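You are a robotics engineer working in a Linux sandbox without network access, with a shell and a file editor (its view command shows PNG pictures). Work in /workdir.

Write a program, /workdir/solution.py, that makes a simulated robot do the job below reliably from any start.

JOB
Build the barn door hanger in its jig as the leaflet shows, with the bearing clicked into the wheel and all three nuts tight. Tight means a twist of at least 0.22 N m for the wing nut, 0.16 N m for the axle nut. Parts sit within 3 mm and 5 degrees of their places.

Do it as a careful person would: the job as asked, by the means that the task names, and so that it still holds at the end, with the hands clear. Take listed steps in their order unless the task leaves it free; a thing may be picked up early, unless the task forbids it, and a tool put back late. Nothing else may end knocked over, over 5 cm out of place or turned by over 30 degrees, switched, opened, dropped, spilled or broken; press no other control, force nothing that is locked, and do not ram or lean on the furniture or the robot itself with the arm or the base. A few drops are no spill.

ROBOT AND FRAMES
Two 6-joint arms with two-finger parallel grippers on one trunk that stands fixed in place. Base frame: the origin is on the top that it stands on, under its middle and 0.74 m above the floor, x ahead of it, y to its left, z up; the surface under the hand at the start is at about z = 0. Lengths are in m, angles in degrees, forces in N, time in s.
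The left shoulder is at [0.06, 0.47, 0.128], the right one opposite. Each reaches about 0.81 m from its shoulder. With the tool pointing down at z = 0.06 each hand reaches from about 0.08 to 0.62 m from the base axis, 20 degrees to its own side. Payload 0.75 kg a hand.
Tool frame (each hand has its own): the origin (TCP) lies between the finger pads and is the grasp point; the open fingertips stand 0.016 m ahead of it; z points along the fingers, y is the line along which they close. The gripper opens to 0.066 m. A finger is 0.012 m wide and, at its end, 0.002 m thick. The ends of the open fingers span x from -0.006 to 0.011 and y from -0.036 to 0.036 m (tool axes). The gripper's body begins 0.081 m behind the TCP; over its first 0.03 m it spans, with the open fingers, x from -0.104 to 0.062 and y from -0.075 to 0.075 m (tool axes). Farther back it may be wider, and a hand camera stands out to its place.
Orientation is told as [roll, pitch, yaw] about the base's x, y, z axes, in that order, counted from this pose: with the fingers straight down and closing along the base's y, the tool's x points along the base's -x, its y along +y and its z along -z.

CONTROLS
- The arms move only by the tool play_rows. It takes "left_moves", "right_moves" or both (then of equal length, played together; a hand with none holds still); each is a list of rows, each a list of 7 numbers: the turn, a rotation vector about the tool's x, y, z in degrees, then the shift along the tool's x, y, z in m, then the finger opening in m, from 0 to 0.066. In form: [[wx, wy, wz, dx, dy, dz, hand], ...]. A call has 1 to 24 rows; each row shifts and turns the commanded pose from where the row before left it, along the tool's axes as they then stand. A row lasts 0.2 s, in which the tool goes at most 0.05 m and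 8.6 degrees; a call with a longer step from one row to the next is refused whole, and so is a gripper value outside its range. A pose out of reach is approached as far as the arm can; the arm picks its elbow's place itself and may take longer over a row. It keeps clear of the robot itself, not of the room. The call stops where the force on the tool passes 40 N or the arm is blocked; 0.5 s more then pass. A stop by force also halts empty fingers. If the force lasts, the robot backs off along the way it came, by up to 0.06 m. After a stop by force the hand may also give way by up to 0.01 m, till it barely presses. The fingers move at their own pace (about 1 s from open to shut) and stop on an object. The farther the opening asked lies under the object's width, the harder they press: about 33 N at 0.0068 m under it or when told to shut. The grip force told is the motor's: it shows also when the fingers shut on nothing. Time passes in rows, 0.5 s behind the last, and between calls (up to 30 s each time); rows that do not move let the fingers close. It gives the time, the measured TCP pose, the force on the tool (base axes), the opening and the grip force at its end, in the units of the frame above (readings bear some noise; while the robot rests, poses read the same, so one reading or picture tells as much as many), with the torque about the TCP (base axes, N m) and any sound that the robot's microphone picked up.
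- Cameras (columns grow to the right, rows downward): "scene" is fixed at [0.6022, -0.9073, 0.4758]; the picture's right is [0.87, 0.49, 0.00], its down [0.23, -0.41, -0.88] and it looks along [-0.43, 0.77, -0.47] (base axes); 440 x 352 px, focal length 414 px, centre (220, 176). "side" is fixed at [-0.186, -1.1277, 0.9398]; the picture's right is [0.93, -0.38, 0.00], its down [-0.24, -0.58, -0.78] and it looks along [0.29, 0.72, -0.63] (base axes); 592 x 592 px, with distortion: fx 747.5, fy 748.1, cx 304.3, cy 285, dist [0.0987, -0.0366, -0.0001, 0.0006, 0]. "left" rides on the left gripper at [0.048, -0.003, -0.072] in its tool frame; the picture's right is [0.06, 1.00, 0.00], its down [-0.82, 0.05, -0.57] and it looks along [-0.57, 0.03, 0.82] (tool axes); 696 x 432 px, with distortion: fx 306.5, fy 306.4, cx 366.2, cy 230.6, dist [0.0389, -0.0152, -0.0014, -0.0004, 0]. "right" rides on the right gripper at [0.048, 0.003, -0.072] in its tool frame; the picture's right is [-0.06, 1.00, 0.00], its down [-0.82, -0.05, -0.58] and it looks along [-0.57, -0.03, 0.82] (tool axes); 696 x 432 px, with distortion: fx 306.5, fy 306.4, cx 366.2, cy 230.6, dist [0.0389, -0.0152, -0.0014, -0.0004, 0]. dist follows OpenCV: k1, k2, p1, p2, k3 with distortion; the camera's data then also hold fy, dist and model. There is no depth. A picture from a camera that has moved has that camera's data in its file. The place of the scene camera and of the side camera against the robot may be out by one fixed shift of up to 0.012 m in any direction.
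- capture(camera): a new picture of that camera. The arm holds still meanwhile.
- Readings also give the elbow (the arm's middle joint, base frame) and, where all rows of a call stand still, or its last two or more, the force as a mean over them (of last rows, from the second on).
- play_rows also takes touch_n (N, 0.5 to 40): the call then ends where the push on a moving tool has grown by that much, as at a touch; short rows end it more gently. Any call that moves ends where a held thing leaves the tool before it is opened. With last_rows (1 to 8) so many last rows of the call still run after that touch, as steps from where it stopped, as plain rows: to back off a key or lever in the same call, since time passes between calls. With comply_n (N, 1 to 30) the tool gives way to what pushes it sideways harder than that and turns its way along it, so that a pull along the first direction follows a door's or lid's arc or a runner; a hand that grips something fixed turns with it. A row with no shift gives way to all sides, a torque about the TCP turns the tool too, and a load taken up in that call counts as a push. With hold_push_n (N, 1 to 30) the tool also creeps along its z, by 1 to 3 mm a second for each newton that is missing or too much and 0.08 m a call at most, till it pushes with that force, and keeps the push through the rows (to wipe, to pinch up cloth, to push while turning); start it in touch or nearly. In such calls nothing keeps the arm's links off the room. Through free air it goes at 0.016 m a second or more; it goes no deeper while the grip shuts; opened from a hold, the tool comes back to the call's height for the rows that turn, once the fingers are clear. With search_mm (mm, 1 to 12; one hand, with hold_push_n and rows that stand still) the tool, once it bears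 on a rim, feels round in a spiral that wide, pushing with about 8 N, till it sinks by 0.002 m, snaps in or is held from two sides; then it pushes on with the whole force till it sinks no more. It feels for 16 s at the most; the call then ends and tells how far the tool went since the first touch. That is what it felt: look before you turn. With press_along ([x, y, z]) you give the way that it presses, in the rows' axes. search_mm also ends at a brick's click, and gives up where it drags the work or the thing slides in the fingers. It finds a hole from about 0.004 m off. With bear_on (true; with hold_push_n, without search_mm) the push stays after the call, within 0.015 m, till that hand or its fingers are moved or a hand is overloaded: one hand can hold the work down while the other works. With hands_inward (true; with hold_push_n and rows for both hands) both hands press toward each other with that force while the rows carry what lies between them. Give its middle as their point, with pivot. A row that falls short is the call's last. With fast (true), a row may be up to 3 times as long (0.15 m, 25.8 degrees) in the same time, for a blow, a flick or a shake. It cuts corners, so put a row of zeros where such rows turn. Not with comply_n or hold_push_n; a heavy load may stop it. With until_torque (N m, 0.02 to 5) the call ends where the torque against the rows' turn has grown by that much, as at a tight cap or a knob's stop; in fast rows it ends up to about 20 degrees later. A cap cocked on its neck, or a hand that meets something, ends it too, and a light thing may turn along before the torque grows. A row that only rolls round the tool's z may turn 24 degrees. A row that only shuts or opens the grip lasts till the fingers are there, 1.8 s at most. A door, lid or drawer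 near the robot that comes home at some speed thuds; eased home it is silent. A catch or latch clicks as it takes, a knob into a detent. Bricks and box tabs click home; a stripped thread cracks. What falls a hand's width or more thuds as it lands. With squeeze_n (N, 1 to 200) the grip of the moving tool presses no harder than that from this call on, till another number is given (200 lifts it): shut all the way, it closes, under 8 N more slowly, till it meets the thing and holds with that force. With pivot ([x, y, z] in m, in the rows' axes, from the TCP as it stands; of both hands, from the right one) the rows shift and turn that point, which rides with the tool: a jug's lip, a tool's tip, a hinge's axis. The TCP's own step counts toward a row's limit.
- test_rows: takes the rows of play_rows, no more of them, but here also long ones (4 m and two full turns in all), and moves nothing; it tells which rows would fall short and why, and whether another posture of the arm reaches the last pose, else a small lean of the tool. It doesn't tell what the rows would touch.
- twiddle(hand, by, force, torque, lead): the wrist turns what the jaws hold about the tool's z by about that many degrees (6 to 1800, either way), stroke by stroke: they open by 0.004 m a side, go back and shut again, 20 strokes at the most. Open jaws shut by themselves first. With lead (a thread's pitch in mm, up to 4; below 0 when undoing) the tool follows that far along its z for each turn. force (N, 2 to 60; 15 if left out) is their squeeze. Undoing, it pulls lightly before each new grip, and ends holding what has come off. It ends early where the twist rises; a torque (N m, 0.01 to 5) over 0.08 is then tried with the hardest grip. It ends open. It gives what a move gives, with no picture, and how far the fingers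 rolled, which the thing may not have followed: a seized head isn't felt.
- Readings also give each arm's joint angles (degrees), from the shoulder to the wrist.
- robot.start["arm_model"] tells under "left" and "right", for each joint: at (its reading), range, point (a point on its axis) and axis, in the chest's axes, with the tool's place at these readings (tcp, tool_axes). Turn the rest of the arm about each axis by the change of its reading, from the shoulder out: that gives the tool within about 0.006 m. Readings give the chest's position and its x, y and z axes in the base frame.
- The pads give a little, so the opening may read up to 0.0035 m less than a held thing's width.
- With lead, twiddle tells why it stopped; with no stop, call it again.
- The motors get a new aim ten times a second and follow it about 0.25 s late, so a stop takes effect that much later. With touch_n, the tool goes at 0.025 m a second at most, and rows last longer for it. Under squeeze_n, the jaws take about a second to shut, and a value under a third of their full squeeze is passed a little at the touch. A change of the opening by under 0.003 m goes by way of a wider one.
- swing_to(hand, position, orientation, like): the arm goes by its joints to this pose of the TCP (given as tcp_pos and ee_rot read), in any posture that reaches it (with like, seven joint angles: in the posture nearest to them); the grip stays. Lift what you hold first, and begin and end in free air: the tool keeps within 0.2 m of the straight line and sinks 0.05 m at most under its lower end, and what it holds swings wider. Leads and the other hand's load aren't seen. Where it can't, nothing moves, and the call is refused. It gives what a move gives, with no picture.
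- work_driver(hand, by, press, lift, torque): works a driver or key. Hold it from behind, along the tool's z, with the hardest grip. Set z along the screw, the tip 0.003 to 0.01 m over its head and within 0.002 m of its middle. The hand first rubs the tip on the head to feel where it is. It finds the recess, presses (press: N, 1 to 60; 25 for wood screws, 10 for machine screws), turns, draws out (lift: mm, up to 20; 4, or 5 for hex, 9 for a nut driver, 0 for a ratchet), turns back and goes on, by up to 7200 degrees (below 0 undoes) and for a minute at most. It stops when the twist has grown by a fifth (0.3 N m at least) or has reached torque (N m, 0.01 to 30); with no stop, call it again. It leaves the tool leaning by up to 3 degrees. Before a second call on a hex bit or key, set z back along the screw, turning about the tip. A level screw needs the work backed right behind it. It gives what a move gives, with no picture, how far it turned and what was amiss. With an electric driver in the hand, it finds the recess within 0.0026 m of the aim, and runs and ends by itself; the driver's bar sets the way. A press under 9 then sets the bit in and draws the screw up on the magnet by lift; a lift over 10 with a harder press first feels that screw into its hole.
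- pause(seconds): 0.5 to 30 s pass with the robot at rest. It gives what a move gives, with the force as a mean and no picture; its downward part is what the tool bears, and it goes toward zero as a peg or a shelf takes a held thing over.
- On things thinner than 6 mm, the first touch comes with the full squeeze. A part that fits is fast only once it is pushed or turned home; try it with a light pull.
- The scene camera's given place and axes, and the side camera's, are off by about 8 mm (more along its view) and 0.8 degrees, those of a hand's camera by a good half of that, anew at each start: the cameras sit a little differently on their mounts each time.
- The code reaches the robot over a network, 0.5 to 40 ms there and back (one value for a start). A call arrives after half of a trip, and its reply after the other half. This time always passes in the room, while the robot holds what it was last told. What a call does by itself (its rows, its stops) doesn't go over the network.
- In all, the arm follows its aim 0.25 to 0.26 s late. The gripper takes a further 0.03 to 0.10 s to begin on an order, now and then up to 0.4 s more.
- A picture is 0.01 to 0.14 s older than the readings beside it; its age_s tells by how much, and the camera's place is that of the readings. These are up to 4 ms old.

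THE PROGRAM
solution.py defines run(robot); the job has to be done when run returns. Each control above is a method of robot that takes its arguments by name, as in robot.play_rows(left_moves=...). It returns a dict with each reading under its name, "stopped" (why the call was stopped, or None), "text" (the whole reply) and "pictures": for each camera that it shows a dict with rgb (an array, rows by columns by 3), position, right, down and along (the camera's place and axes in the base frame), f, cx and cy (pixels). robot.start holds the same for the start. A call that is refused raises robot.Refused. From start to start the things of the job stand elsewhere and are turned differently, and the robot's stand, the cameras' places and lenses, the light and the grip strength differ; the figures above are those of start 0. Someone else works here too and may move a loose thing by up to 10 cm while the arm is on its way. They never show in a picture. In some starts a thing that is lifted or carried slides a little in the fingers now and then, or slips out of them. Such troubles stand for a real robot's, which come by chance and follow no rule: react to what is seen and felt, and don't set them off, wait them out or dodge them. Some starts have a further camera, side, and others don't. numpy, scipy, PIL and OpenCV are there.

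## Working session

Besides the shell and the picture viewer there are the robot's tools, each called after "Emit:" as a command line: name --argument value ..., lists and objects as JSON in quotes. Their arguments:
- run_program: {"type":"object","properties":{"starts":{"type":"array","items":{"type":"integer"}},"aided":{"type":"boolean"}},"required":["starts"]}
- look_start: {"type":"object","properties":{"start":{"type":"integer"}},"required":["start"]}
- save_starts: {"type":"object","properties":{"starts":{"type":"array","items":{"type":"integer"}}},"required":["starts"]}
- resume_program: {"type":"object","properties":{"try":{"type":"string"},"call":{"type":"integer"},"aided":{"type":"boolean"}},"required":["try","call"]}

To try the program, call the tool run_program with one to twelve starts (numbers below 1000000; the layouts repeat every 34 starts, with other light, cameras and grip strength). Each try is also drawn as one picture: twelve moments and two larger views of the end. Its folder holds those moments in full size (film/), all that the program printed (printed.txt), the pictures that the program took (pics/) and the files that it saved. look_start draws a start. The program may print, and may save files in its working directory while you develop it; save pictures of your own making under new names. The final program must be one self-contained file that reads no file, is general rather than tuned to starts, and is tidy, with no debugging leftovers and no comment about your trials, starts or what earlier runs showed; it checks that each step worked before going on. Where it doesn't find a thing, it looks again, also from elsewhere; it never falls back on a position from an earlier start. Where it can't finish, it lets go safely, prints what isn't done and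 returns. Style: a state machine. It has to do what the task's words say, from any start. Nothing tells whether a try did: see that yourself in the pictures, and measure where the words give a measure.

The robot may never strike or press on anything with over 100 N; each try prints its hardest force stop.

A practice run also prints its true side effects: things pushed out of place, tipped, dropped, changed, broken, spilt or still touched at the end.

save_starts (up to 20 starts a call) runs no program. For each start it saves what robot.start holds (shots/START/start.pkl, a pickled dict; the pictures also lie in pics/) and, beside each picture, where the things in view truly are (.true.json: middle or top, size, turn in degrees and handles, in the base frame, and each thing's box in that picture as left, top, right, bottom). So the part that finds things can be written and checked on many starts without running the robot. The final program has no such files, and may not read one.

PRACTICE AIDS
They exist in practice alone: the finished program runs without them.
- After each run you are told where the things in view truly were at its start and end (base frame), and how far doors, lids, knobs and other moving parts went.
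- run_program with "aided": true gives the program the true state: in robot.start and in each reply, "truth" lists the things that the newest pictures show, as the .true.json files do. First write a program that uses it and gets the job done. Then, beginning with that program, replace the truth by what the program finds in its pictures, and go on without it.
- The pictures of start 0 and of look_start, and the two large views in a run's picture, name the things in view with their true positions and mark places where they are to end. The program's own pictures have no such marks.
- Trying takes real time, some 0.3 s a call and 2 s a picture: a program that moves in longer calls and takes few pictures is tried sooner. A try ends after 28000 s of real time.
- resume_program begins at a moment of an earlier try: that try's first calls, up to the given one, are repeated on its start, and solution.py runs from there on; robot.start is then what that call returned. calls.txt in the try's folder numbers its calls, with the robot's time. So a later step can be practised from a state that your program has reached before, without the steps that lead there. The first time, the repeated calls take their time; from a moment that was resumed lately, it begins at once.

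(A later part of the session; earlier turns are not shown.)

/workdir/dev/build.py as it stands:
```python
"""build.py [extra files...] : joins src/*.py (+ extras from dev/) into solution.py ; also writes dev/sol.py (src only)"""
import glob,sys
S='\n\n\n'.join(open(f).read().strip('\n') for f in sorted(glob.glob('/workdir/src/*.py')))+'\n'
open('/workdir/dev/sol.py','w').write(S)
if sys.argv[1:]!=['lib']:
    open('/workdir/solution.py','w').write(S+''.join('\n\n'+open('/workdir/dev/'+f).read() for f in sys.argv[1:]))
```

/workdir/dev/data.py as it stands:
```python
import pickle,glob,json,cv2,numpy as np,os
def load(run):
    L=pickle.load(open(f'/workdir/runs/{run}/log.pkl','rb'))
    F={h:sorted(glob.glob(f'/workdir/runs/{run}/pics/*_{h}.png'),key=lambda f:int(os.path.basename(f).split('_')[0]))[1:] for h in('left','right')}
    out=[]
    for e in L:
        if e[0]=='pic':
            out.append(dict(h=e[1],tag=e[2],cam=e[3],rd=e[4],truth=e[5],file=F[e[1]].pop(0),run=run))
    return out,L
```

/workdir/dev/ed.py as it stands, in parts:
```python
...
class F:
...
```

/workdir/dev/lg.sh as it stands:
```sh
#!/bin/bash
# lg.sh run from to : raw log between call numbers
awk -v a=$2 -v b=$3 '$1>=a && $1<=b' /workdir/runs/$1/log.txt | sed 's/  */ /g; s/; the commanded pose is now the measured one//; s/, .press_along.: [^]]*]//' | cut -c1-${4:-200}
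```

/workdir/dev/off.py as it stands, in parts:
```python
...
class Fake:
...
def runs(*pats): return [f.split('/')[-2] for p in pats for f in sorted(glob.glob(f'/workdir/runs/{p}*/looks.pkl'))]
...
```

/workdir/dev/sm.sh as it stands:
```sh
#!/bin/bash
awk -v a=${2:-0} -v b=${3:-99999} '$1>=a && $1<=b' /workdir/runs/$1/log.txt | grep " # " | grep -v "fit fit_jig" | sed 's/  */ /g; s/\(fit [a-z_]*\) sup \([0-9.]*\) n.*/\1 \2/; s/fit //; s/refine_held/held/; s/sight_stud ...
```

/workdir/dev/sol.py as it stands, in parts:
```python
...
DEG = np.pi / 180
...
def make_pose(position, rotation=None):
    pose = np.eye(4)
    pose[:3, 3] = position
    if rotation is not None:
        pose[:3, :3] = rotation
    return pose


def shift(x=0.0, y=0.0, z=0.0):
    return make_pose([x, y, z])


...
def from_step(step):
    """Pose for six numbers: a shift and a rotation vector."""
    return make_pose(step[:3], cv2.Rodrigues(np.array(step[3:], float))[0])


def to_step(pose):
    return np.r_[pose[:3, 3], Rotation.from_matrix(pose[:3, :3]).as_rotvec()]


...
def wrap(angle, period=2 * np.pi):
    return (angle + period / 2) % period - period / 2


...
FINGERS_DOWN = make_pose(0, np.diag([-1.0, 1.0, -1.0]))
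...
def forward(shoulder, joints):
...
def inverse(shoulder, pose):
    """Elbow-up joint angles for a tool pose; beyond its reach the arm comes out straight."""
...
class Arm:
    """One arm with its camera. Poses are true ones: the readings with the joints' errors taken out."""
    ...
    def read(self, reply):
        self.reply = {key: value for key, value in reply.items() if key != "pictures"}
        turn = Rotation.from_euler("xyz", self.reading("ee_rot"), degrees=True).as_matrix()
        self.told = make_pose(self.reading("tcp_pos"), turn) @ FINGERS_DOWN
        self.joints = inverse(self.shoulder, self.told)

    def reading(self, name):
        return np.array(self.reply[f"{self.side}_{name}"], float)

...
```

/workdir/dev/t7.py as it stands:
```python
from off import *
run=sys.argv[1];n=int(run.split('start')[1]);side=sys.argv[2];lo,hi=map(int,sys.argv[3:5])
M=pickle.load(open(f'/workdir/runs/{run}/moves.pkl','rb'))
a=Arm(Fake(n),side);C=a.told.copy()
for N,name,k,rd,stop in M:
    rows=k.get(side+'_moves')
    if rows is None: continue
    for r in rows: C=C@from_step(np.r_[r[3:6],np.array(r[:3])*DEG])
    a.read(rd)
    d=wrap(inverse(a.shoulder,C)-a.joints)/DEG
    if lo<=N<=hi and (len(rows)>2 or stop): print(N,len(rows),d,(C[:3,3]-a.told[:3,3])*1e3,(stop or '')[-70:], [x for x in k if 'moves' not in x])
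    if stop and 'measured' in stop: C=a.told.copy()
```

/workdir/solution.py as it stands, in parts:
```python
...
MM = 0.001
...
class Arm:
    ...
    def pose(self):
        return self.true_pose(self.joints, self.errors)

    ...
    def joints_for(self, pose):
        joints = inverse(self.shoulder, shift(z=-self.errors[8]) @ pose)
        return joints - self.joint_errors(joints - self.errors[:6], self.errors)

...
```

```bash
cd /workdir/dev && python3 t7.py 024_start109 left 0 120; python3 t7.py 024_start109 right 0 145 | head -40
```

```text
1 14 [ 0.83  0.04 -0.89  0.03  0.27  0.63] [0.19 4.11 4.25]  []
3 19 [ 0.71 -0.11 -2.16 -0.49  0.2   1.1 ] [-1.07 -3.22 10.68]  []
6 3 [ 0.77 -0.95 -2.02 -0.89  0.82  0.61] [ 2.26  1.87 14.  ]  []
9 3 [ 0.75 -0.81 -1.65 -0.83  0.92  0.19] [ 1.74  2.86 11.47]  []
12 3 [ 1.54 -0.66 -1.01 -1.2  -0.2   0.7 ] [3.92 0.79 7.23]  []
15 3 [ 1.14 -0.38 -0.45 -1.16 -0.02  0.79] [1.42 1.58 3.16]  []
18 3 [ 0.75  0.47 -0.49 -0.65 -0.27  0.27] [ 3.19 -1.37 -0.51]  []
21 3 [ 0.63 -0.29  0.48 -0.77 -0.2   0.47] [-0.86  1.56 -1.56]  []
24 3 [ 1.02 -0.65  0.43 -0.42  0.03  0.86] [-2.57  4.73  0.79]  []
27 3 [ 0.03  0.59 -0.68  0.03  0.63 -0.08] [1.09 0.1  0.49]  []
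78 24 [-0.14  0.04 -2.01 -1.05  0.36 -0.25] [-3.53 -6.08 12.28]  []
79 3 [ 0.01 -0.38 -1.36 -1.1   0.19 -0.12] [-2.93 -3.78 12.79]  []
83 24 [ 0.01 -2.46 -0.54 -1.24 -0.2  -0.13] [-4.   -0.68 28.64]  []
84 4 [ 0.01 -2.18 -0.58 -1.27  0.09 -0.14] [-4.18  0.19 25.54]  []
87 24 [ 0.54 -1.34 -0.63 -0.98  0.26  0.88] [ 0.49  3.79 11.61]  []
88 24 [ 1.36 -0.5   0.21 -0.28 -0.15  0.97] [-2.08  5.68  1.08]  []
90 19 [ 0.26 -1.23 -0.66 -0.53 -0.37  0.34] [1.08 0.98 8.31]  []
93 3 [ 0.87 -1.76 -1.09 -0.84 -0.2   0.11] [ 3.9   2.11 12.78]  []
96 3 [ 1.01 -1.2  -0.34 -0.88 -0.07  0.46] [3.45 2.73 6.58]  []
99 3 [ 1.27 -1.31 -0.36 -1.27  0.05  0.55] [2.47 4.76 6.92]  []
102 3 [ 1.93 -0.57 -0.46 -1.31  0.09  1.17] [4.33 3.6  3.86]  []
105 3 [ 1.14 -0.18 -1.5  -0.96  0.31  1.  ] [2.17 0.86 7.2 ]  []
108 3 [ 0.8   0.48 -1.02 -0.83  0.25  0.45] [ 2.48 -0.59  1.92]  []
111 3 [ 0.85 -0.06 -0.12 -0.45  0.05  0.56] [0.35 2.65 0.48]  []
114 3 [ 0.04  0.77 -0.63 -0.09  0.37  0.06] [ 2.52 -0.45 -0.68]  []
2 19 [-0.08 -0.06 -0.16 -0.15  0.34 -0.18] [-1.16 -0.76  1.22]  []
30 19 [-0.61 -0.15 -1.33  0.59 -0.15 -0.81] [-1.23  2.23  6.61]  []
33 3 [-0.71 -0.09 -1.27  1.02 -0.26 -0.46] [-1.21  2.39  5.88]  []
36 3 [-0.55 -0.93 -0.13  0.99 -0.13  0.07] [ 0.43 -2.68  4.45]  []
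39 3 [-1.11 -0.5  -0.52  0.98  0.19 -0.59] [ 2.39 -2.01  4.22]  []
42 3 [-0.61 -1.24  0.02  0.76 -0.31 -0.11] [-0.5  -3.7   5.47]  []
45 3 [-0.68 -0.89  0.78  0.36 -0.43 -0.14] [-0.2  -4.25  0.23]  []
48 3 [ 0.07 -0.57  0.19  0.29 -0.25  0.22] [-1.78  0.21  1.63]  []
51 3 [-0.04  0.34  0.14 -0.13 -0.    0.39] [ 0.94 -0.35 -2.27]  []
54 3 [ 0.43 -0.17 -0.02 -0.43  0.14  0.3 ] [-0.72  0.86  1.35]  []
58 24 [ 0.15 -0.62  0.68  0.54 -0.48 -0.49] [-3.09  0.63 -0.7 ]  []
59 12 [ 0.33 -0.53  0.55  0.9  -0.39 -0.39] [-4.87  0.55 -0.35]  []
63 24 [ 0.02 -0.46  0.22  0.47  0.3   0.64] [-2.69 -1.31  0.6 ]  []
68 16 [-0.22 -0.    0.69  0.45 -0.28 -0.27] [-2.35 -1.64 -3.29]  []
72 10 [ 0.37  0.11  0.55  0.64 -0.32 -0.53] [-4.08  0.87 -3.07]  []
75 24 [-0.15 -0.04 -0.02 -0.04 -0.08  0.48] [ 0.16 -0.81  0.27]  []
76 4 [-0.45 -0.29  0.14 -0.19 -0.25  0.24] [-0.87 -2.55  0.58]  []
89 4 [ 0.36 -0.12  0.18 -0.24 -0.2   0.5 ] [ 0.14  0.89 -0.11]  []
117 19 [ 0.22 -0.11 -1.91  0.44  0.5  -0.35] [-3.12 -1.28  9.23]  []
120 3 [-0.74 -0.74 -1.25  0.77  0.29 -0.54] [ 2.04 -0.61  8.9 ]  []
123 3 [-0.78 -0.95  0.35  0.88 -0.55 -0.02] [ 2.1  -1.87  1.97]  []
126 3 [-0.79 -0.3   0.46  0.87 -0.53  0.09] [ 1.29 -0.46 -1.64]  []
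129 3 [-0.76 -1.09  0.16  0.83  0.01 -0.03] [ 0.07 -4.62  3.72]  []
132 3 [-0.98 -0.98 -0.01  0.75  0.13 -0.26] [-0.23 -5.05  4.08]  []
135 3 [-0.36 -0.69  0.47  0.37  0.   -0.07] [-2.21 -2.74  0.73]  []
138 3 [-0.51 -0.52 -0.5   0.14  0.15  0.06] [-0.89 -2.52  4.76]  []
141 3 [-0.29 -0.13  0.05 -0.11 -0.13 -0.03] [-0.18 -1.8   0.42]  []
145 24 [ 0.   -0.06  0.64  0.63 -0.31 -0.41] [-2.51  0.3  -3.18]  []
```

```bash
cd /workdir/dev && cat > t7b.py <<'E'
from off import *
run=sys.argv[1];n=int(run.split('start')[1]);side=sys.argv[2];lo,hi=map(int,sys.argv[3:5])
M=pickle.load(open(f'/workdir/runs/{run}/moves.pkl','rb'))
a=Arm(Fake(n),side);C=make_pose(a.told[:3,3])@FINGERS_DOWN
print(a.reading('tcp_pos'),a.reading('ee_rot'))
for N,name,k,rd,stop in M:
    rows=k.get(side+'_moves')
    if rows is None: continue
    for r in rows: C=C@from_step(np.r_[r[3:6],np.array(r[:3])*DEG])
    a.read(rd)
    d=wrap(inverse(a.shoulder,C)-a.joints)/DEG
    if lo<=N<=hi and (len(rows)>2 or stop): print(N,len(rows),d,(C[:3,3]-a.told[:3,3])*1e3,(stop or '')[-70:], [x for x in k if 'moves' not in x])
    if stop and 'measured' in stop: C=a.told.copy()
E
python3 t7b.py 024_start109 left 0 120; python3 - <<'E'
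import pickle,glob
for n in list(range(0,12))+[109]:
    s=pickle.load(open(f'/workdir/shots/{n}/start.pkl','rb'));print(n,s['left_tcp_pos'],s['left_ee_rot'],s['right_tcp_pos'],s['right_ee_rot'])
E
```

```text
[0.39 0.47 0.2 ] [0.  1.1 0.1]
1 14 [ 0.84 -1.14  0.46 -0.07 -0.98  0.39] [-2.05  4.2   3.26]  []
3 19 [-0.14  0.17 -0.26  0.05 -0.9   0.17] [-3.68 -2.28  0.3 ]  []
6 3 [-0.4  -0.93 -0.11 -0.04 -0.23 -0.51] [-0.65  2.67  5.15]  []
9 3 [-0.54 -1.01  0.17  0.15 -0.09 -1.02] [-1.13  3.51  4.28]  []
12 3 [ 0.22 -1.14  0.77 -0.15 -1.22 -0.5 ] [0.99 1.28 1.75]  []
15 3 [-0.09 -1.1   1.19 -0.16 -1.06 -0.33] [-1.37  1.93 -0.66]  []
18 3 [-0.23 -0.46  1.06  0.16 -1.35 -0.69] [ 0.52 -1.16 -2.88]  []
21 3 [-0.04 -1.34  1.9  -0.22 -1.33 -0.27] [-3.24  1.68 -2.96]  []
24 3 [ 0.67 -1.82  1.82 -0.17 -1.17  0.36] [-4.93  4.82 -0.23]  []
27 3 [ 0.07 -0.58  0.65 -0.09 -0.63 -0.3 ] [-1.08  0.19 -0.46]  []
78 24 [-0.54 -0.34 -0.56  0.14 -0.96 -0.55] [-3.96 -5.73  8.42]  []
79 3 [-0.38 -0.74  0.2   0.08 -1.19 -0.37] [-3.25 -3.36  8.12]  []
83 24 [-0.44 -2.78  1.13 -0.03 -1.6  -0.45] [-4.63 -0.16 22.87]  []
84 4 [-0.46 -2.49  1.12 -0.05 -1.33 -0.46] [-4.87  0.73 19.63]  []
87 24 [-0.49 -1.73  1.22  0.19 -0.99  0.02] [-2.16  4.36  5.3 ]  []
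88 24 [ 1.25 -1.77  1.67 -0.28 -1.41  0.66] [-4.69  5.8  -0.28]  []
90 19 [-0.5  -0.86  1.2  -0.14 -1.47 -0.55] [-1.35  1.93 -2.14]  []
93 3 [-0.27 -1.68  0.85 -0.12 -1.26 -0.98] [0.96 2.94 3.58]  []
96 3 [-0.24 -1.32  1.49 -0.02 -1.09 -0.74] [ 0.63  3.43 -1.08]  []
99 3 [-0.12 -1.74  1.45 -0.27 -0.97 -0.71] [-0.54  5.31  0.88]  []
102 3 [ 0.71 -1.19  1.19 -0.39 -0.95  0.  ] [ 1.62  4.   -0.57]  []
105 3 [ 0.04 -1.08  0.12 -0.14 -0.77 -0.04] [-0.65  1.13  4.27]  []
108 3 [ 0.01 -0.58  0.49 -0.23 -0.88 -0.37] [-0.15 -0.43  0.05]  []
111 3 [ 0.38 -1.21  1.31 -0.14 -1.13 -0.03] [-2.12  2.77 -0.82]  []
114 3 [-0.05 -0.4   0.71 -0.11 -0.87 -0.25] [ 0.31 -0.35 -1.78]  []
0 [0.2871, 0.0205, 0.2179] [1.2, 0.6, -0.4] [0.2948, -0.2974, 0.3093] [-0.7, 0.9, 0.1]
1 [0.2785, 0.0774, 0.2766] [1.1, 0.6, -0.3] [0.3692, -0.1936, 0.2195] [-0.8, 0.9, 0.3]
2 [0.3953, 0.4714, 0.2485] [0.0, 1.2, 0.0] [0.3187, -0.2701, 0.2534] [-0.6, 0.8, 0.2]
3 [0.3277, 0.1316, 0.219] [1.0, 0.8, -0.4] [0.3152, -0.1595, 0.2691] [-0.9, 0.8, 0.3]
4 [0.343, 0.0813, 0.2183] [1.0, 0.9, -0.3] [0.3619, -0.2074, 0.2199] [-0.7, 0.9, 0.3]
5 [0.3174, 0.1555, 0.2196] [0.9, 0.8, -0.3] [0.2786, -0.0693, 0.2566] [-1.0, 0.4, 0.5]
6 [0.3409, 0.0925, 0.2437] [1.0, 0.8, -0.3] [0.3171, -0.156, 0.2747] [-0.8, 0.8, 0.4]
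7 [0.3945, 0.4711, 0.2024] [0.1, 1.1, 0.1] [0.3054, -0.3246, 0.3158] [-0.4, 0.8, 0.0]
8 [0.3403, 0.0923, 0.2185] [1.0, 0.8, -0.4] [0.3358, -0.2484, 0.2211] [-0.7, 0.7, 0.2]
9 [0.2876, -0.0042, 0.218] [1.2, 0.6, -0.6] [0.3355, -0.4422, 0.329] [-0.2, 0.9, 0.0]
10 [0.2755, 0.087, 0.2776] [1.1, 0.6, -0.4] [0.3464, -0.2322, 0.2201] [-0.7, 1.0, 0.3]
11 [0.2871, 0.016, 0.2179] [1.1, 0.7, -0.5] [0.2836, -0.2126, 0.2889] [-0.9, 0.7, 0.1]
109 [0.3945, 0.4709, 0.2023] [0.0, 1.1, 0.1] [0.2723, -0.3916, 0.3317] [-0.3, 0.8, 0.0]
```

```bash
cd /workdir/dev && cat > t13.py <<'E'
from off import *
from scipy.optimize import least_squares
D=[]
sh={'left':np.array([0.06,0.47,0.128]),'right':np.array([0.06,-0.47,0.128])}
def told(rd,s): return make_pose(rd[s+'_tcp_pos'],Rotation.from_euler('xyz',rd[s+'_ee_rot'],degrees=True).as_matrix())@FINGERS_DOWN
S=[]
for run in runs('022','024_start109'):
    n=int(run.split('start')[1])
    if not os.path.exists(f'/workdir/shots/{n}'): continue
    M=pickle.load(open(f'/workdir/runs/{run}/moves.pkl','rb'))
    for side in('left','right'):
        a=Arm(Fake(n),side);C0=make_pose(a.told[:3,3])@FINGERS_DOWN;C=C0.copy();seq=[];q0=a.joints.copy();pq=q0
        for N,name,k,rd,stop in M:
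            rows=k.get(side+'_moves')
            if rows is None: continue
            Cs=[C]
            for r in rows: C=C@from_step(np.r_[r[3:6],np.array(r[:3])*DEG]);Cs.append(C)
            a.read(rd)
            if stop or 'hold_push_n' in k: break
            if len(rows)>2 and a.opening>0.06 or a.opening<0.002:
                dq=inverse(a.shoulder,Cs[-1])-inverse(a.shoulder,Cs[max(0,len(Cs)-4)])
                if len(rows)>2: seq.append((C.copy(),a.joints.copy(),dq))
        S.append((run,side,a.shoulder,C0,q0,seq))
pickle.dump(S,open('sag.pkl','wb'))
print(len(S),sum(len(s[-1]) for s in S))
def torq(q):
    hand=forward(np.zeros(3),q*[0,1,1,1,1,1])[0,2]
    return np.array([np.sin(q[1]+0.196),np.sin(q[1]+q[2]),hand])
def model(p,q,dq):
    u,f,h=torq(q);s=np.clip(dq/(3*DEG),-1,1)
    t2=p[0]*u+p[1]*f+p[2]*h;t3=p[3]*f+p[4]*h
    return np.array([p[5]*s[0],t2+(p[6]+p[7]*abs(t2))*s[1],t3+(p[8]+p[9]*abs(t3))*s[2],p[10]*s[3],p[11]*h+p[12]*s[4],p[13]*s[5]])
def res(p,full=False):
    R=[]
    for run,side,s,C0,q0,seq in S:
        off=forward(s,q0+model(p,q0,np.array([0,1,1,0,0,0])*p[14]*3*DEG)*DEG)[:3,3]-C0[:3,3]
        for C,q,dq in seq:
            d=wrap(inverse(s,shift(*off)@C)-q)/DEG
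            R.append(np.r_[d-model(p,q,dq)] if not full else np.r_[d,model(p,q,dq),q/DEG,dq/DEG,(forward(s,q+(d-model(p,q,dq))*DEG)-forward(s,q))[:3,3]*1e3,off*1e3])
    return np.array(R) if full else np.ravel(R)
r=least_squares(res,np.full(15,0.1),loss='soft_l1',f_scale=0.3,max_nfev=15)
print(r.x);F=res(r.x,True);print((F[:,:6]-F[:,6:12]).std(0),F[:,24:27].std(0),np.percentile(F[:,26],[0,1,5,50,95,99,100]),F[:,27:].mean(0))
for i in np.argsort(-abs(F[:,26]))[:12]: print(F[i,[1,2,4,7,8,10,13,14,19,20,26]])
E
time python3 t13.py
```

```text
26 674
[-0.54 -0.64 -1.32 -0.54  0.08  0.28  0.3   0.49 -1.86  4.85  0.25 -0.33  0.16  0.39  0.11]
[0.32 1.77 0.48 0.21 1.51 0.43] [2.88 3.05 7.39] [-131.6    -4.69   -3.27   -0.03    3.14    5.74    9.42] [-0.03  0.08  6.38]
[  25.08   -2.83  -22.42   -1.23    0.03   -0.    -10.72  124.92   -4.38    4.34 -131.6 ]
[  36.37   -4.41  -31.9     0.02   -0.12   -0.16  -23.01  146.13    2.63    9.6  -129.63]
[-2.66 -0.21 -0.39 -1.58 -0.5  -0.07 35.22 53.33 -0.43  0.08  9.42]
[-2.3  -0.63 -0.02 -1.59 -0.49 -0.07 34.96 53.28 -0.47  0.12  7.99]
[-2.31 -0.49 -0.12 -1.55 -0.54 -0.1  34.45 52.06 -0.17 -0.15  7.48]
[-2.31 -0.38 -0.4  -1.53 -0.5  -0.08 34.67 53.1  -0.31  0.07  7.47]
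[-2.37 -0.22 -0.11 -1.53 -0.51 -0.08 34.52 53.4  -0.28  0.04  6.68]
[-2.2  -0.57 -0.03 -1.59 -0.55 -0.09 34.58 52.4  -0.26 -0.21  6.41]
[-1.31 -0.35 -0.13 -2.24  0.01 -0.16 23.13 86.83 -3.41  4.76 -6.36]
[-1.47  0.3  -0.66 -2.07  0.07 -0.11 24.22 82.96 -3.97  4.96 -6.17]
[-2.49  0.03 -0.05 -1.6  -0.49 -0.08 35.22 52.75 -0.45  0.14  5.75]
[-2.27 -0.21 -0.38 -1.59 -0.44 -0.1  33.92 53.5  -0.37  0.35  5.73]
real	0m13.381s
user	0m14.463s
sys	0m0.105s
```

```bash
cd /workdir/dev && cat > t14.py <<'E'
from off import *
def sag(s,q):
    reach=norm(forward(s,q)[:2,3]-s[:2]);return -np.array([0,2.7*reach,0.5*np.sin(q[1]+q[2]),0,0.1,0])*DEG
run,side=sys.argv[1:3];n=int(run.split('start')[1])
M=pickle.load(open(f'/workdir/runs/{run}/moves.pkl','rb'))
a=Arm(Fake(n),side);s=a.shoulder;A=B=forward(s,a.joints+sag(s,a.joints));print(to_step(A@FINGERS_DOWN)[3:]/DEG);since=0
for N,name,k,rd,stop in M:
    rows=k.get(side+'_moves')
    if rows is None: continue
    for r in rows: T=from_step(np.r_[r[3:6],np.array(r[:3])*DEG]);A=A@T;B=B@T
    a.read(rd);q=a.joints+sag(s,a.joints)
    big=abs(wrap(inverse(s,B)-q)).max()>4*DEG
    if stop or 'hold_push_n' in k:
        if since: print(N,'STOP',(stop or '')[-90:],[x for x in k if 'moves' not in x])
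        A=a.told.copy();B=forward(s,q);since=0
    elif len(rows)>5 and np.abs(np.array(rows)[:,3:6]).sum()>0.05 or big:
        since+=1
        if since<6 or big: print(N,len(rows),'plain',(wrap(inverse(s,A)-q)/DEG)[[1,2,4]],'%.0f'%((A-forward(s,q))[2,3]*1e3),' sagged',(wrap(inverse(s,B)-q)/DEG)[[1,2,4]],'%.0f'%((B-forward(s,q))[2,3]*1e3))
E
python3 t14.py 022_start1 right | head -50; python3 t14.py 022_start5 right | head -20;python3 t14.py 022_start5 left | head -30
```

```text
[ 0.34 -0.39  0.31]
3 24 plain [ 0.34 -0.36 -0.27] -0  sagged [ 0.34 -0.36 -0.27] -0
31 19 plain [ 0.07  0.58 -0.02] -3  sagged [ 0.07  0.58 -0.02] -3
59 19 plain [ 0.8  -0.93  0.09] -2  sagged [ 0.8  -0.93  0.09] -2
63 24 plain [-0.92  0.76 -0.3 ] 3  sagged [-0.92  0.76 -0.3 ] 3
68 15 plain [-0.74  0.67 -0.2 ] 1  sagged [-0.74  0.67 -0.2 ] 1
282 STOP ght hand): the torque grew by the amount asked; the commanded pose is now the measured one ['until_torque']
291 18 plain [ 2.04 -0.43  0.11] -17  sagged [ 0.8  -0.97  0.07] -2
306 10 plain [0.62 0.77 0.01] -8  sagged [-0.71  0.56 -0.31] 2
327 6 plain [0.71 0.34 0.69] -4  sagged [-0.38  0.24  0.  ] 0
341 12 plain [ 1.75 -0.56 -0.02] -10  sagged [ 0.41 -0.81 -0.31] 1
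368 11 plain [ 1.97 -0.34  0.01] -19  sagged [ 0.89 -0.96  0.03] -3
508 STOP ght hand): the torque grew by the amount asked; the commanded pose is now the measured one ['until_torque']
516 17 plain [-0.39 -0.13  0.43] 3  sagged [-0.8   0.07  0.15] 4Traceback (most recent call last):
  File "/workdir/dev/t14.py", line 5, in <module>
    M=pickle.load(open(f'/workdir/runs/{run}/moves.pkl','rb'))
                  ~~~~^^^^^^^^^^^^^^^^^^^^^^^^^^^^^^^^^^^^^^^
FileNotFoundError: [Errno 2] No such file or directory: '/workdir/runs/022_start5/moves.pkl'
Traceback (most recent call last):
  File "/workdir/dev/t14.py", line 5, in <module>
    M=pickle.load(open(f'/workdir/runs/{run}/moves.pkl','rb'))
                  ~~~~^^^^^^^^^^^^^^^^^^^^^^^^^^^^^^^^^^^^^^^
FileNotFoundError: [Errno 2] No such file or directory: '/workdir/runs/022_start5/moves.pkl'
```

```bash
cd /workdir/dev && ls ../runs | grep 022; for r in $(ls ../runs | grep 022); do for s in left right; do python3 t14.py $r $s 2>/dev/null | awk -v r=$r -v s=$s '/sagged/{z=$NF; if (z>12||z<-12) print r,s,$0}' | head -6; done; done
```

```text
022_start1
022_start10
022_start11
022_start13
022_start17
022_start19
022_start2
022_start23
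022_start31
022_start34
022_start7
022_start8
022_start23 right 438 1 plain [ 3.08  1.44 -4.1 ] -14  sagged [ 3.08  1.44 -4.1 ] -14
022_start23 right 439 1 plain [ 5.06  1.63 -6.3 ] -19  sagged [ 5.06  1.63 -6.3 ] -19
022_start23 right 440 1 plain [ 6.98  1.84 -8.55] -25  sagged [ 6.98  1.84 -8.55] -25
022_start23 right 441 1 plain [  9.06   1.95 -10.76] -31  sagged [  9.06   1.95 -10.76] -31
022_start23 right 442 1 plain [ 11.14   2.01 -12.92] -36  sagged [ 11.14   2.01 -12.92] -36
022_start23 right 443 1 plain [ 13.27   1.95 -14.99] -42  sagged [ 13.27   1.95 -14.99] -42
```

```bash
cd /workdir/dev && python3 t14.py 022_start23 right | awk '$1>=440 && $1<520' | cut -c1-8,40- | head -50 | column -c 200; ./lg.sh 022_start23 452 462 230
```

```text
452 528s r nudge<sink<grasp 1 | 186.5 -425.0 39.4 | 2.5 1.5 8.0 |F 1 -2 3 |T 0.08 |g 38.0 0 {'right hand out of reach, approached as far as the arm can': "row 1 (row 1: the arm would meet the robot's body; short by 0.007 m and 0.0
453 529s r nudge<sink<grasp 1 | 186.4 -425.0 39.3 | 2.5 1.5 8.0 |F 1 -3 3 |T 0.10 |g 38.0 0 {'right hand out of reach, approached as far as the arm can': "row 1 (row 1: the arm would meet the robot's body; short by 0.007 m and 0.0
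454 529s r nudge<sink<grasp 1 | 186.3 -425.0 39.3 | 2.5 1.6 8.0 |F 1 -2 1 |T 0.12 |g 38.0 0 {'right hand out of reach, approached as far as the arm can': "row 1 (row 1: the arm would meet the robot's body; short by 0.007 m and 0.0
455 530s r nudge<sink<grasp 1 | 186.3 -425.0 39.2 | 2.5 1.6 8.0 |F -0 -1 2 |T 0.10 |g 38.0 0 {'right hand out of reach, approached as far as the arm can': "row 1 (row 1: the arm would meet the robot's body; short by 0.006 m and 0.
456 531s r nudge<sink<grasp 1 | 186.2 -425.0 39.2 | 2.5 1.6 8.0 |F 1 -2 1 |T 0.11 |g 38.0 0 {'right hand out of reach, approached as far as the arm can': "row 1 (row 1: the arm would meet the robot's body; short by 0.006 m and 0.0
457 532s r nudge<sink<grasp 1 | 186.2 -425.0 39.2 | 2.5 1.6 8.0 |F 1 -1 1 |T 0.07 |g 38.0 0 {'right hand out of reach, approached as far as the arm can': "row 1 (row 1: the arm would meet the robot's body; short by 0.006 m and 0.0
458 532s r nudge<sink<grasp 1 | 186.1 -425.0 39.1 | 2.5 1.6 8.0 |F -0 -1 2 |T 0.10 |g 38.0 0 {'right hand out of reach, approached as far as the arm can': "row 1 (row 1: the arm would meet the robot's body; short by 0.006 m and 0.
459 533s r nudge<sink<grasp 1 | 186.1 -425.0 39.1 | 2.5 1.6 8.0 |F 1 -2 2 |T 0.11 |g 38.0 0 {'right hand out of reach, approached as far as the arm can': "row 1 (row 1: the arm would meet the robot's body; short by 0.006 m and 0.0
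460 534s r nudge<sink<grasp 1 | 189.4 -423.0 34.0 | 2.4 1.5 8.0 |F 1 -3 3 |T 0.15 |g 38.0 0 
461 534s r nudge<sink<grasp 1 | 190.0 -421.9 33.7 | 2.4 1.4 7.9 |F 1 -2 3 |T 0.13 |g 38.0 0 
462 535s r nudge<sink<grasp 1 | 191.1 -421.7 31.3 | 2.4 1.3 7.9 |F 1 3 4 |T -0.08 |g 38.0 0 bash: column: command not found
```

```bash
cd /workdir/dev && cat ed.py && python3 - <<'E'
from ed import F
f=F('50')
f.r('''        self.read(robot.start)
        self.aim = self.told
''','''        self.read(robot.start)
        self.command = self.command_for(self.joints)
''')
f.r('''    def friction_band(self, joints):
        """How far each joint's aim must lead before the joint moves."""
        reach = norm(forward(self.shoulder, joints)[:2, 3] - self.shoulder[:2])
        return np.array([0.2, 0.05 + 1.25 * reach, 0.4, 0.15, 0.08, 0.15]) * DEG
''','''    def reach(self, joints):
        return norm(forward(self.shoulder, joints)[:2, 3] - self.shoulder[:2])

    def command_for(self, joints):
        """The commanded pose under which the arm's weight brings it to rest at these joint readings."""
        droop = np.array([0, 2.7 * self.reach(joints), 0.5 * np.sin(joints[1] + joints[2]), 0, 0.1, 0]) * DEG
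        return forward(self.shoulder, joints - droop)

    def friction_band(self, joints):
        """How far each joint's command must lead before the joint moves."""
        return np.array([0.2, 0.05 + 1.25 * self.reach(joints), 0.4, 0.15, 0.08, 0.15]) * DEG
''')
f.r('''        aims = [self.aim] + [forward(self.shoulder, self.joints_for(pose)) for pose in some]
''','''        aims = [self.command] + [self.command_for(self.joints_for(pose)) for pose in some]
''')
f.r('''                self.aim = self.aim @ from_step([*row[3:6], *row[:3] * DEG])
            if self.reply["stopped"] or "hold_push_n" in options:
                self.aim, self.slack = self.told, np.zeros(6)
''','''                self.command = self.command @ from_step([*row[3:6], *row[:3] * DEG])
            if self.reply["stopped"] or "hold_push_n" in options or "out of reach" in self.reply["text"]:
                self.command, self.slack = self.command_for(self.joints), np.zeros(6)
''')
f.r('''        further = wrap(inverse(self.shoulder, self.aim) - self.joints - self.slack) * (len(poses) < 5)
        aims, lead = [self.aim], self.slack
''','''        further = wrap(inverse(self.shoulder, self.command)
                       - inverse(self.shoulder, self.command_for(self.joints + self.slack))) * (len(poses) < 5)
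        aims, lead = [self.command], self.slack
''')
f.r('''            aims += [forward(self.shoulder, joints + lead + further)
                     for joints in np.linspace(before, after, count + 1)[1:]]
''','''            aims += [self.command_for(joints + lead + further) for joints in np.linspace(before, after, count + 1)[1:]]
''')
f.r('"""A row that shifts the aim by','"""A row that shifts the command by')
f.r('without turning its aim,','without turning its command,')
f.r('by raising the aim;','by raising the command;')
f=F('70')
f.r('''        if norm(arm.pose[:3, 3] - goal[:3, 3]) > 20 * MM:
''','''        if norm(arm.pose[:3, 3] - goal[:3, 3]) > 25 * MM:
''')
E
cd .. && python3 dev/build.py h.py g.py && grep -n "\.aim\b" solution.py
```

```text
import glob
class F:
    def __init__(s,p): s.f=glob.glob(f'/workdir/src/{p}*')[0] if p[0].isdigit() else '/workdir/dev/'+p;s.s=open(s.f).read()
    def r(s,a,b,n=1):
        assert s.s.count(a)>=1,('missing',a[:70]);assert n==0 or s.s.count(a)==n,('count',s.s.count(a),a[:70]);s.s=s.s.replace(a,b);return s.w()
    def cut(s,a,b,new):
        i=s.s.index(a);j=s.s.index(b,i+1) if b else len(s.s);s.s=s.s[:i]+new+s.s[j:];return s.w()
    def w(s): open(s.f,'w').write(s.s);return s
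```

Emit:
run_program --starts '[109,107]'

```text
start 109: the program ran to its end; ended at 677 s after 526 calls; force stops 0; side effects: none; picture: runs/026_start109/film.png
truly, at the start (base frame, m): door stile middle [0.109, 0.133, 0.01], turned -80.0 degrees; spacer middle [0.221, -0.409, 0.005], turned -62.0 degrees; roller wheel middle [0.389, -0.26, 0.008], turned -119.0 degrees; washer middle [0.369, -0.446, 0.015], turned -47.0 degrees; wing nut middle [0.245, -0.195, 0.01], turned -56.0 degrees; wing nut middle [-0.021, -0.205, 0.01], turned 128.0 degrees; ball bearing middle [0.456, -0.32, 0.005], turned -133.0 degrees; axle nut middle [0.305, -0.346, 0.007], turned 155.0 degrees; hanger strap middle [0.137, -0.215, 0.039], turned -45.0 degrees; leaflet middle [0.574, -0.182, 0.133], turned -54.0 degrees
truly, at the end (base frame, m): door stile middle [0.078, -0.155, 0.026], turned -45.0 degrees; spacer middle [0.212, -0.291, 0.022], turned -61.0 degrees; roller wheel middle [0.212, -0.291, 0.035], turned -102.0 degrees; washer middle [0.212, -0.291, 0.047], turned -43.0 degrees; wing nut middle [0.12, -0.198, 0.046], turned -27.0 degrees; wing nut middle [0.064, -0.141, 0.046], turned 151.0 degrees; ball bearing middle [0.212, -0.291, 0.041], turned -55.0 degrees; axle nut middle [0.212, -0.291, 0.056], turned -38.0 degrees
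door stile: done
outer wing nut: done
inner wing nut: done
spacer: done
roller wheel: done
ball bearing: done
washer: done
axle nut: done
the hanger is built

start 107: the program ran to its end; ended at 684 s after 529 calls; force stops 0; side effects: none; picture: runs/026_start107/film.png
truly, at the start (base frame, m): door stile middle [0.455, 0.282, 0.01], turned -82.0 degrees; spacer middle [0.109, -0.364, 0.005], turned -61.0 degrees; roller wheel middle [0.33, -0.079, 0.008], turned -41.0 degrees; washer middle [0.245, -0.375, 0.015], turned -90.0 degrees; wing nut middle [0.353, 0.171, 0.01], turned -81.0 degrees; wing nut middle [0.307, 0.15, 0.01], turned 70.0 degrees; ball bearing middle [0.118, -0.153, 0.005], turned 57.0 degrees; axle nut middle [0.345, -0.34, 0.007], turned -80.0 degrees; hanger strap middle [0.245, -0.049, 0.039], turned -90.0 degrees; leaflet middle [0.502, -0.402, 0.133], turned -92.0 degrees
truly, at the end (base frame, m): door stile middle [0.246, 0.033, 0.026], turned -91.0 degrees; spacer middle [0.245, -0.157, 0.022], turned -80.0 degrees; roller wheel middle [0.244, -0.156, 0.035], turned -146.0 degrees; washer middle [0.244, -0.156, 0.047], turned -29.0 degrees; wing nut middle [0.245, 0.054, 0.046], turned 12.0 degrees; wing nut middle [0.245, -0.026, 0.046], turned 180.0 degrees; ball bearing middle [0.244, -0.156, 0.041], turned 43.0 degrees; axle nut middle [0.245, -0.157, 0.056], turned 91.0 degrees; leaflet middle [0.502, -0.402, 0.133], turned -92.0 degrees
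grasp: stopped in row 4 (left hand): the held thing left the tool; the commanded pose is now the measured one
door stile: done
outer wing nut: done
inner wing nut: done
spacer: done
roller wheel: done
ball bearing: done
washer: done
axle nut: done
the hanger is built
```

```bash
cd /workdir && dev/sm.sh 026_start107 | cut -c1-260 | sed -n 2,32p; for r in 026_start107 026_start109; do grep -h "tighten" runs/$r/log.txt | cut -c1-200; done
```

```text
0 SURVEY 
57 CALIBRATE cal [1.54 1.46 2.3 1.84 0.45 0.97 0.54 0.62 0.87 0.69 1.16] [-1.33 0.22 0.12 2.92 0.59 -3.44 -0.23 -0.02 -0.86] [-0.6 -0.95 0.15 1.86 2.33 -1.09;
92 TAKE_STOCK parts door stile[451. 282. 0.] axle nut[ 337. -338. 0.] roller wheel[323. -80. 0.] ball bearing[ 112. -152. 0.] spacer[ 102. -363. 0.] washer[ 23;
92 CHOOSE plan left cost 0.12 [-26.01 435.61 20. 56.8 0. 0. ];
93 APPROACH refine 0.86;
97 GRASP EXC Trouble('stopped in row 4 (left hand): the held thing left the tool; the commanded pose is now the measured one');
104 RECOVER 
107 SEARCH refine 0.62; refine 0.93; refine 0.62; refine 0.93; refine 0.65; refine 0.91; refine 0.23; refine 0.94; parts axle nut[ 337. -338. 0.] roller wheel[323. -80. 0.] ball bearing[ 112. -152. 0.] spacer[ 102. -363. 0.] washer[ 238. -374. 13.] wing nut[3;
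111 CHOOSE plan left cost 0.12 [-26.24 429.9 20. 56.6 0. 0. ];
112 APPROACH refine 0.85;
116 GRASP held 0.70; hold [ 3.64 0.05 19.14] under 34.9 yaw 179.3;
125 AIM held 0.16; ss 0.75; ss 0.85; plan left cost 0.04 [-67.57 472.97 70.16 23.66 -0.35 -0.05]; hold [ 3.64 0.05 19.14] under 63.0 yaw 179.3;
131 INSERT under 24.4 off [ -0.36 -0.18 -26.57];
145 RELEASE 
147 CHECK ss 0.78; ss 0.82; find_on_stud 0.37; height 18.0;
151 CHOOSE plan left cost 0.21 [-46.11 417.05 19. 35.89 0. 0. ];
153 APPROACH refine 0.73;
157 GRASP held 0.74; hold [ 1.51 0.13 19.22] under 39.2 yaw 179.0;
167 AIM held 0.71; ss 0.69; ss 0.68; plan left cost 0.16 [ -66.3 450.49 70.21 -109.72 -0.49 -0.83] stroke 220; hold [ 1.48 0.11 19.23] under 62.9 yaw 179.1;
173 INSERT under 43.5 off [-0.6 0.54 -7.52];
182 SCREW 
220 TIGHTEN 
221 RELEASE 
223 CHECK ss 0.85; ss 0.55; find_on_stud 0.60; height 35.7;
227 CHOOSE plan left cost 0.24 [-52.89 402.05 19. 57.11 0. 0. ];
228 APPROACH refine 0.70;
232 GRASP held 0.71; hold [ 1.9 0.01 17.43] under 38.1 yaw 0.9;
243 AIM held 0.73; ss 0.81; ss 0.60; plan left cost 0.16 [ -69.83 524.56 68.45 -109.84 0.5 0.02] stroke 220; hold [ 1.97 0.04 17.44] under 62.7 yaw 8.2;
249 INSERT under 44.5 off [-0.72 -0.01 -6.45];
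259 SCREW 
297 TIGHTEN 
221 303s l roll<tighten 20 | 242.2 54.7 57.3 | -2.8 1.7 -20.0 |F -3 7 0 |T 0.04 |g 14.6 33 {'until_torque': 0.5} {'stopped': 'stopped in row 7 (left hand): the torque grew by the amount asked; the com
298 433s l roll<tighten 20 | 241.9 -25.6 58.2 | -2.1 1.8 -32.7 |F -3 6 0 |T 0.05 |g 14.8 32 {'until_torque': 0.5} {'stopped': 'stopped in row 4 (left hand): the torque grew by the amount asked; the co
522 676s r roll<tighten 20 | 244.1 -152.3 64.5 | -2.0 1.7 126.1 |F -1 1 1 |T -0.37 |g 27.8 33 {'until_torque': 0.22} {'stopped': 'stopped in row 4 (right hand): the torque grew by the amount asked; th
209 298s r roll<tighten 20 | 76.1 -153.5 55.8 | 0.3 3.8 120.7 |F -0 -1 -1 |T 0.03 |g 14.6 33 {'until_torque': 0.5} {'stopped': 'stopped in row 5 (right hand): the torque grew by the amount asked; the 
284 421s r roll<tighten 20 | 130.1 -209.4 56.3 | 1.3 3.5 122.8 |F 0 4 0 |T 0.02 |g 14.4 33 {'until_torque': 0.5} {'stopped': 'stopped in row 6 (right hand): the torque grew by the amount asked; the co
519 669s r roll<tighten 20 | 216.7 -300.2 67.9 | 3.1 1.5 138.2 |F -0 2 0 |T -0.13 |g 27.9 33 {'until_torque': 0.22} {'stopped': 'stopped in row 3 (right hand): the torque grew by the amount asked; the
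```

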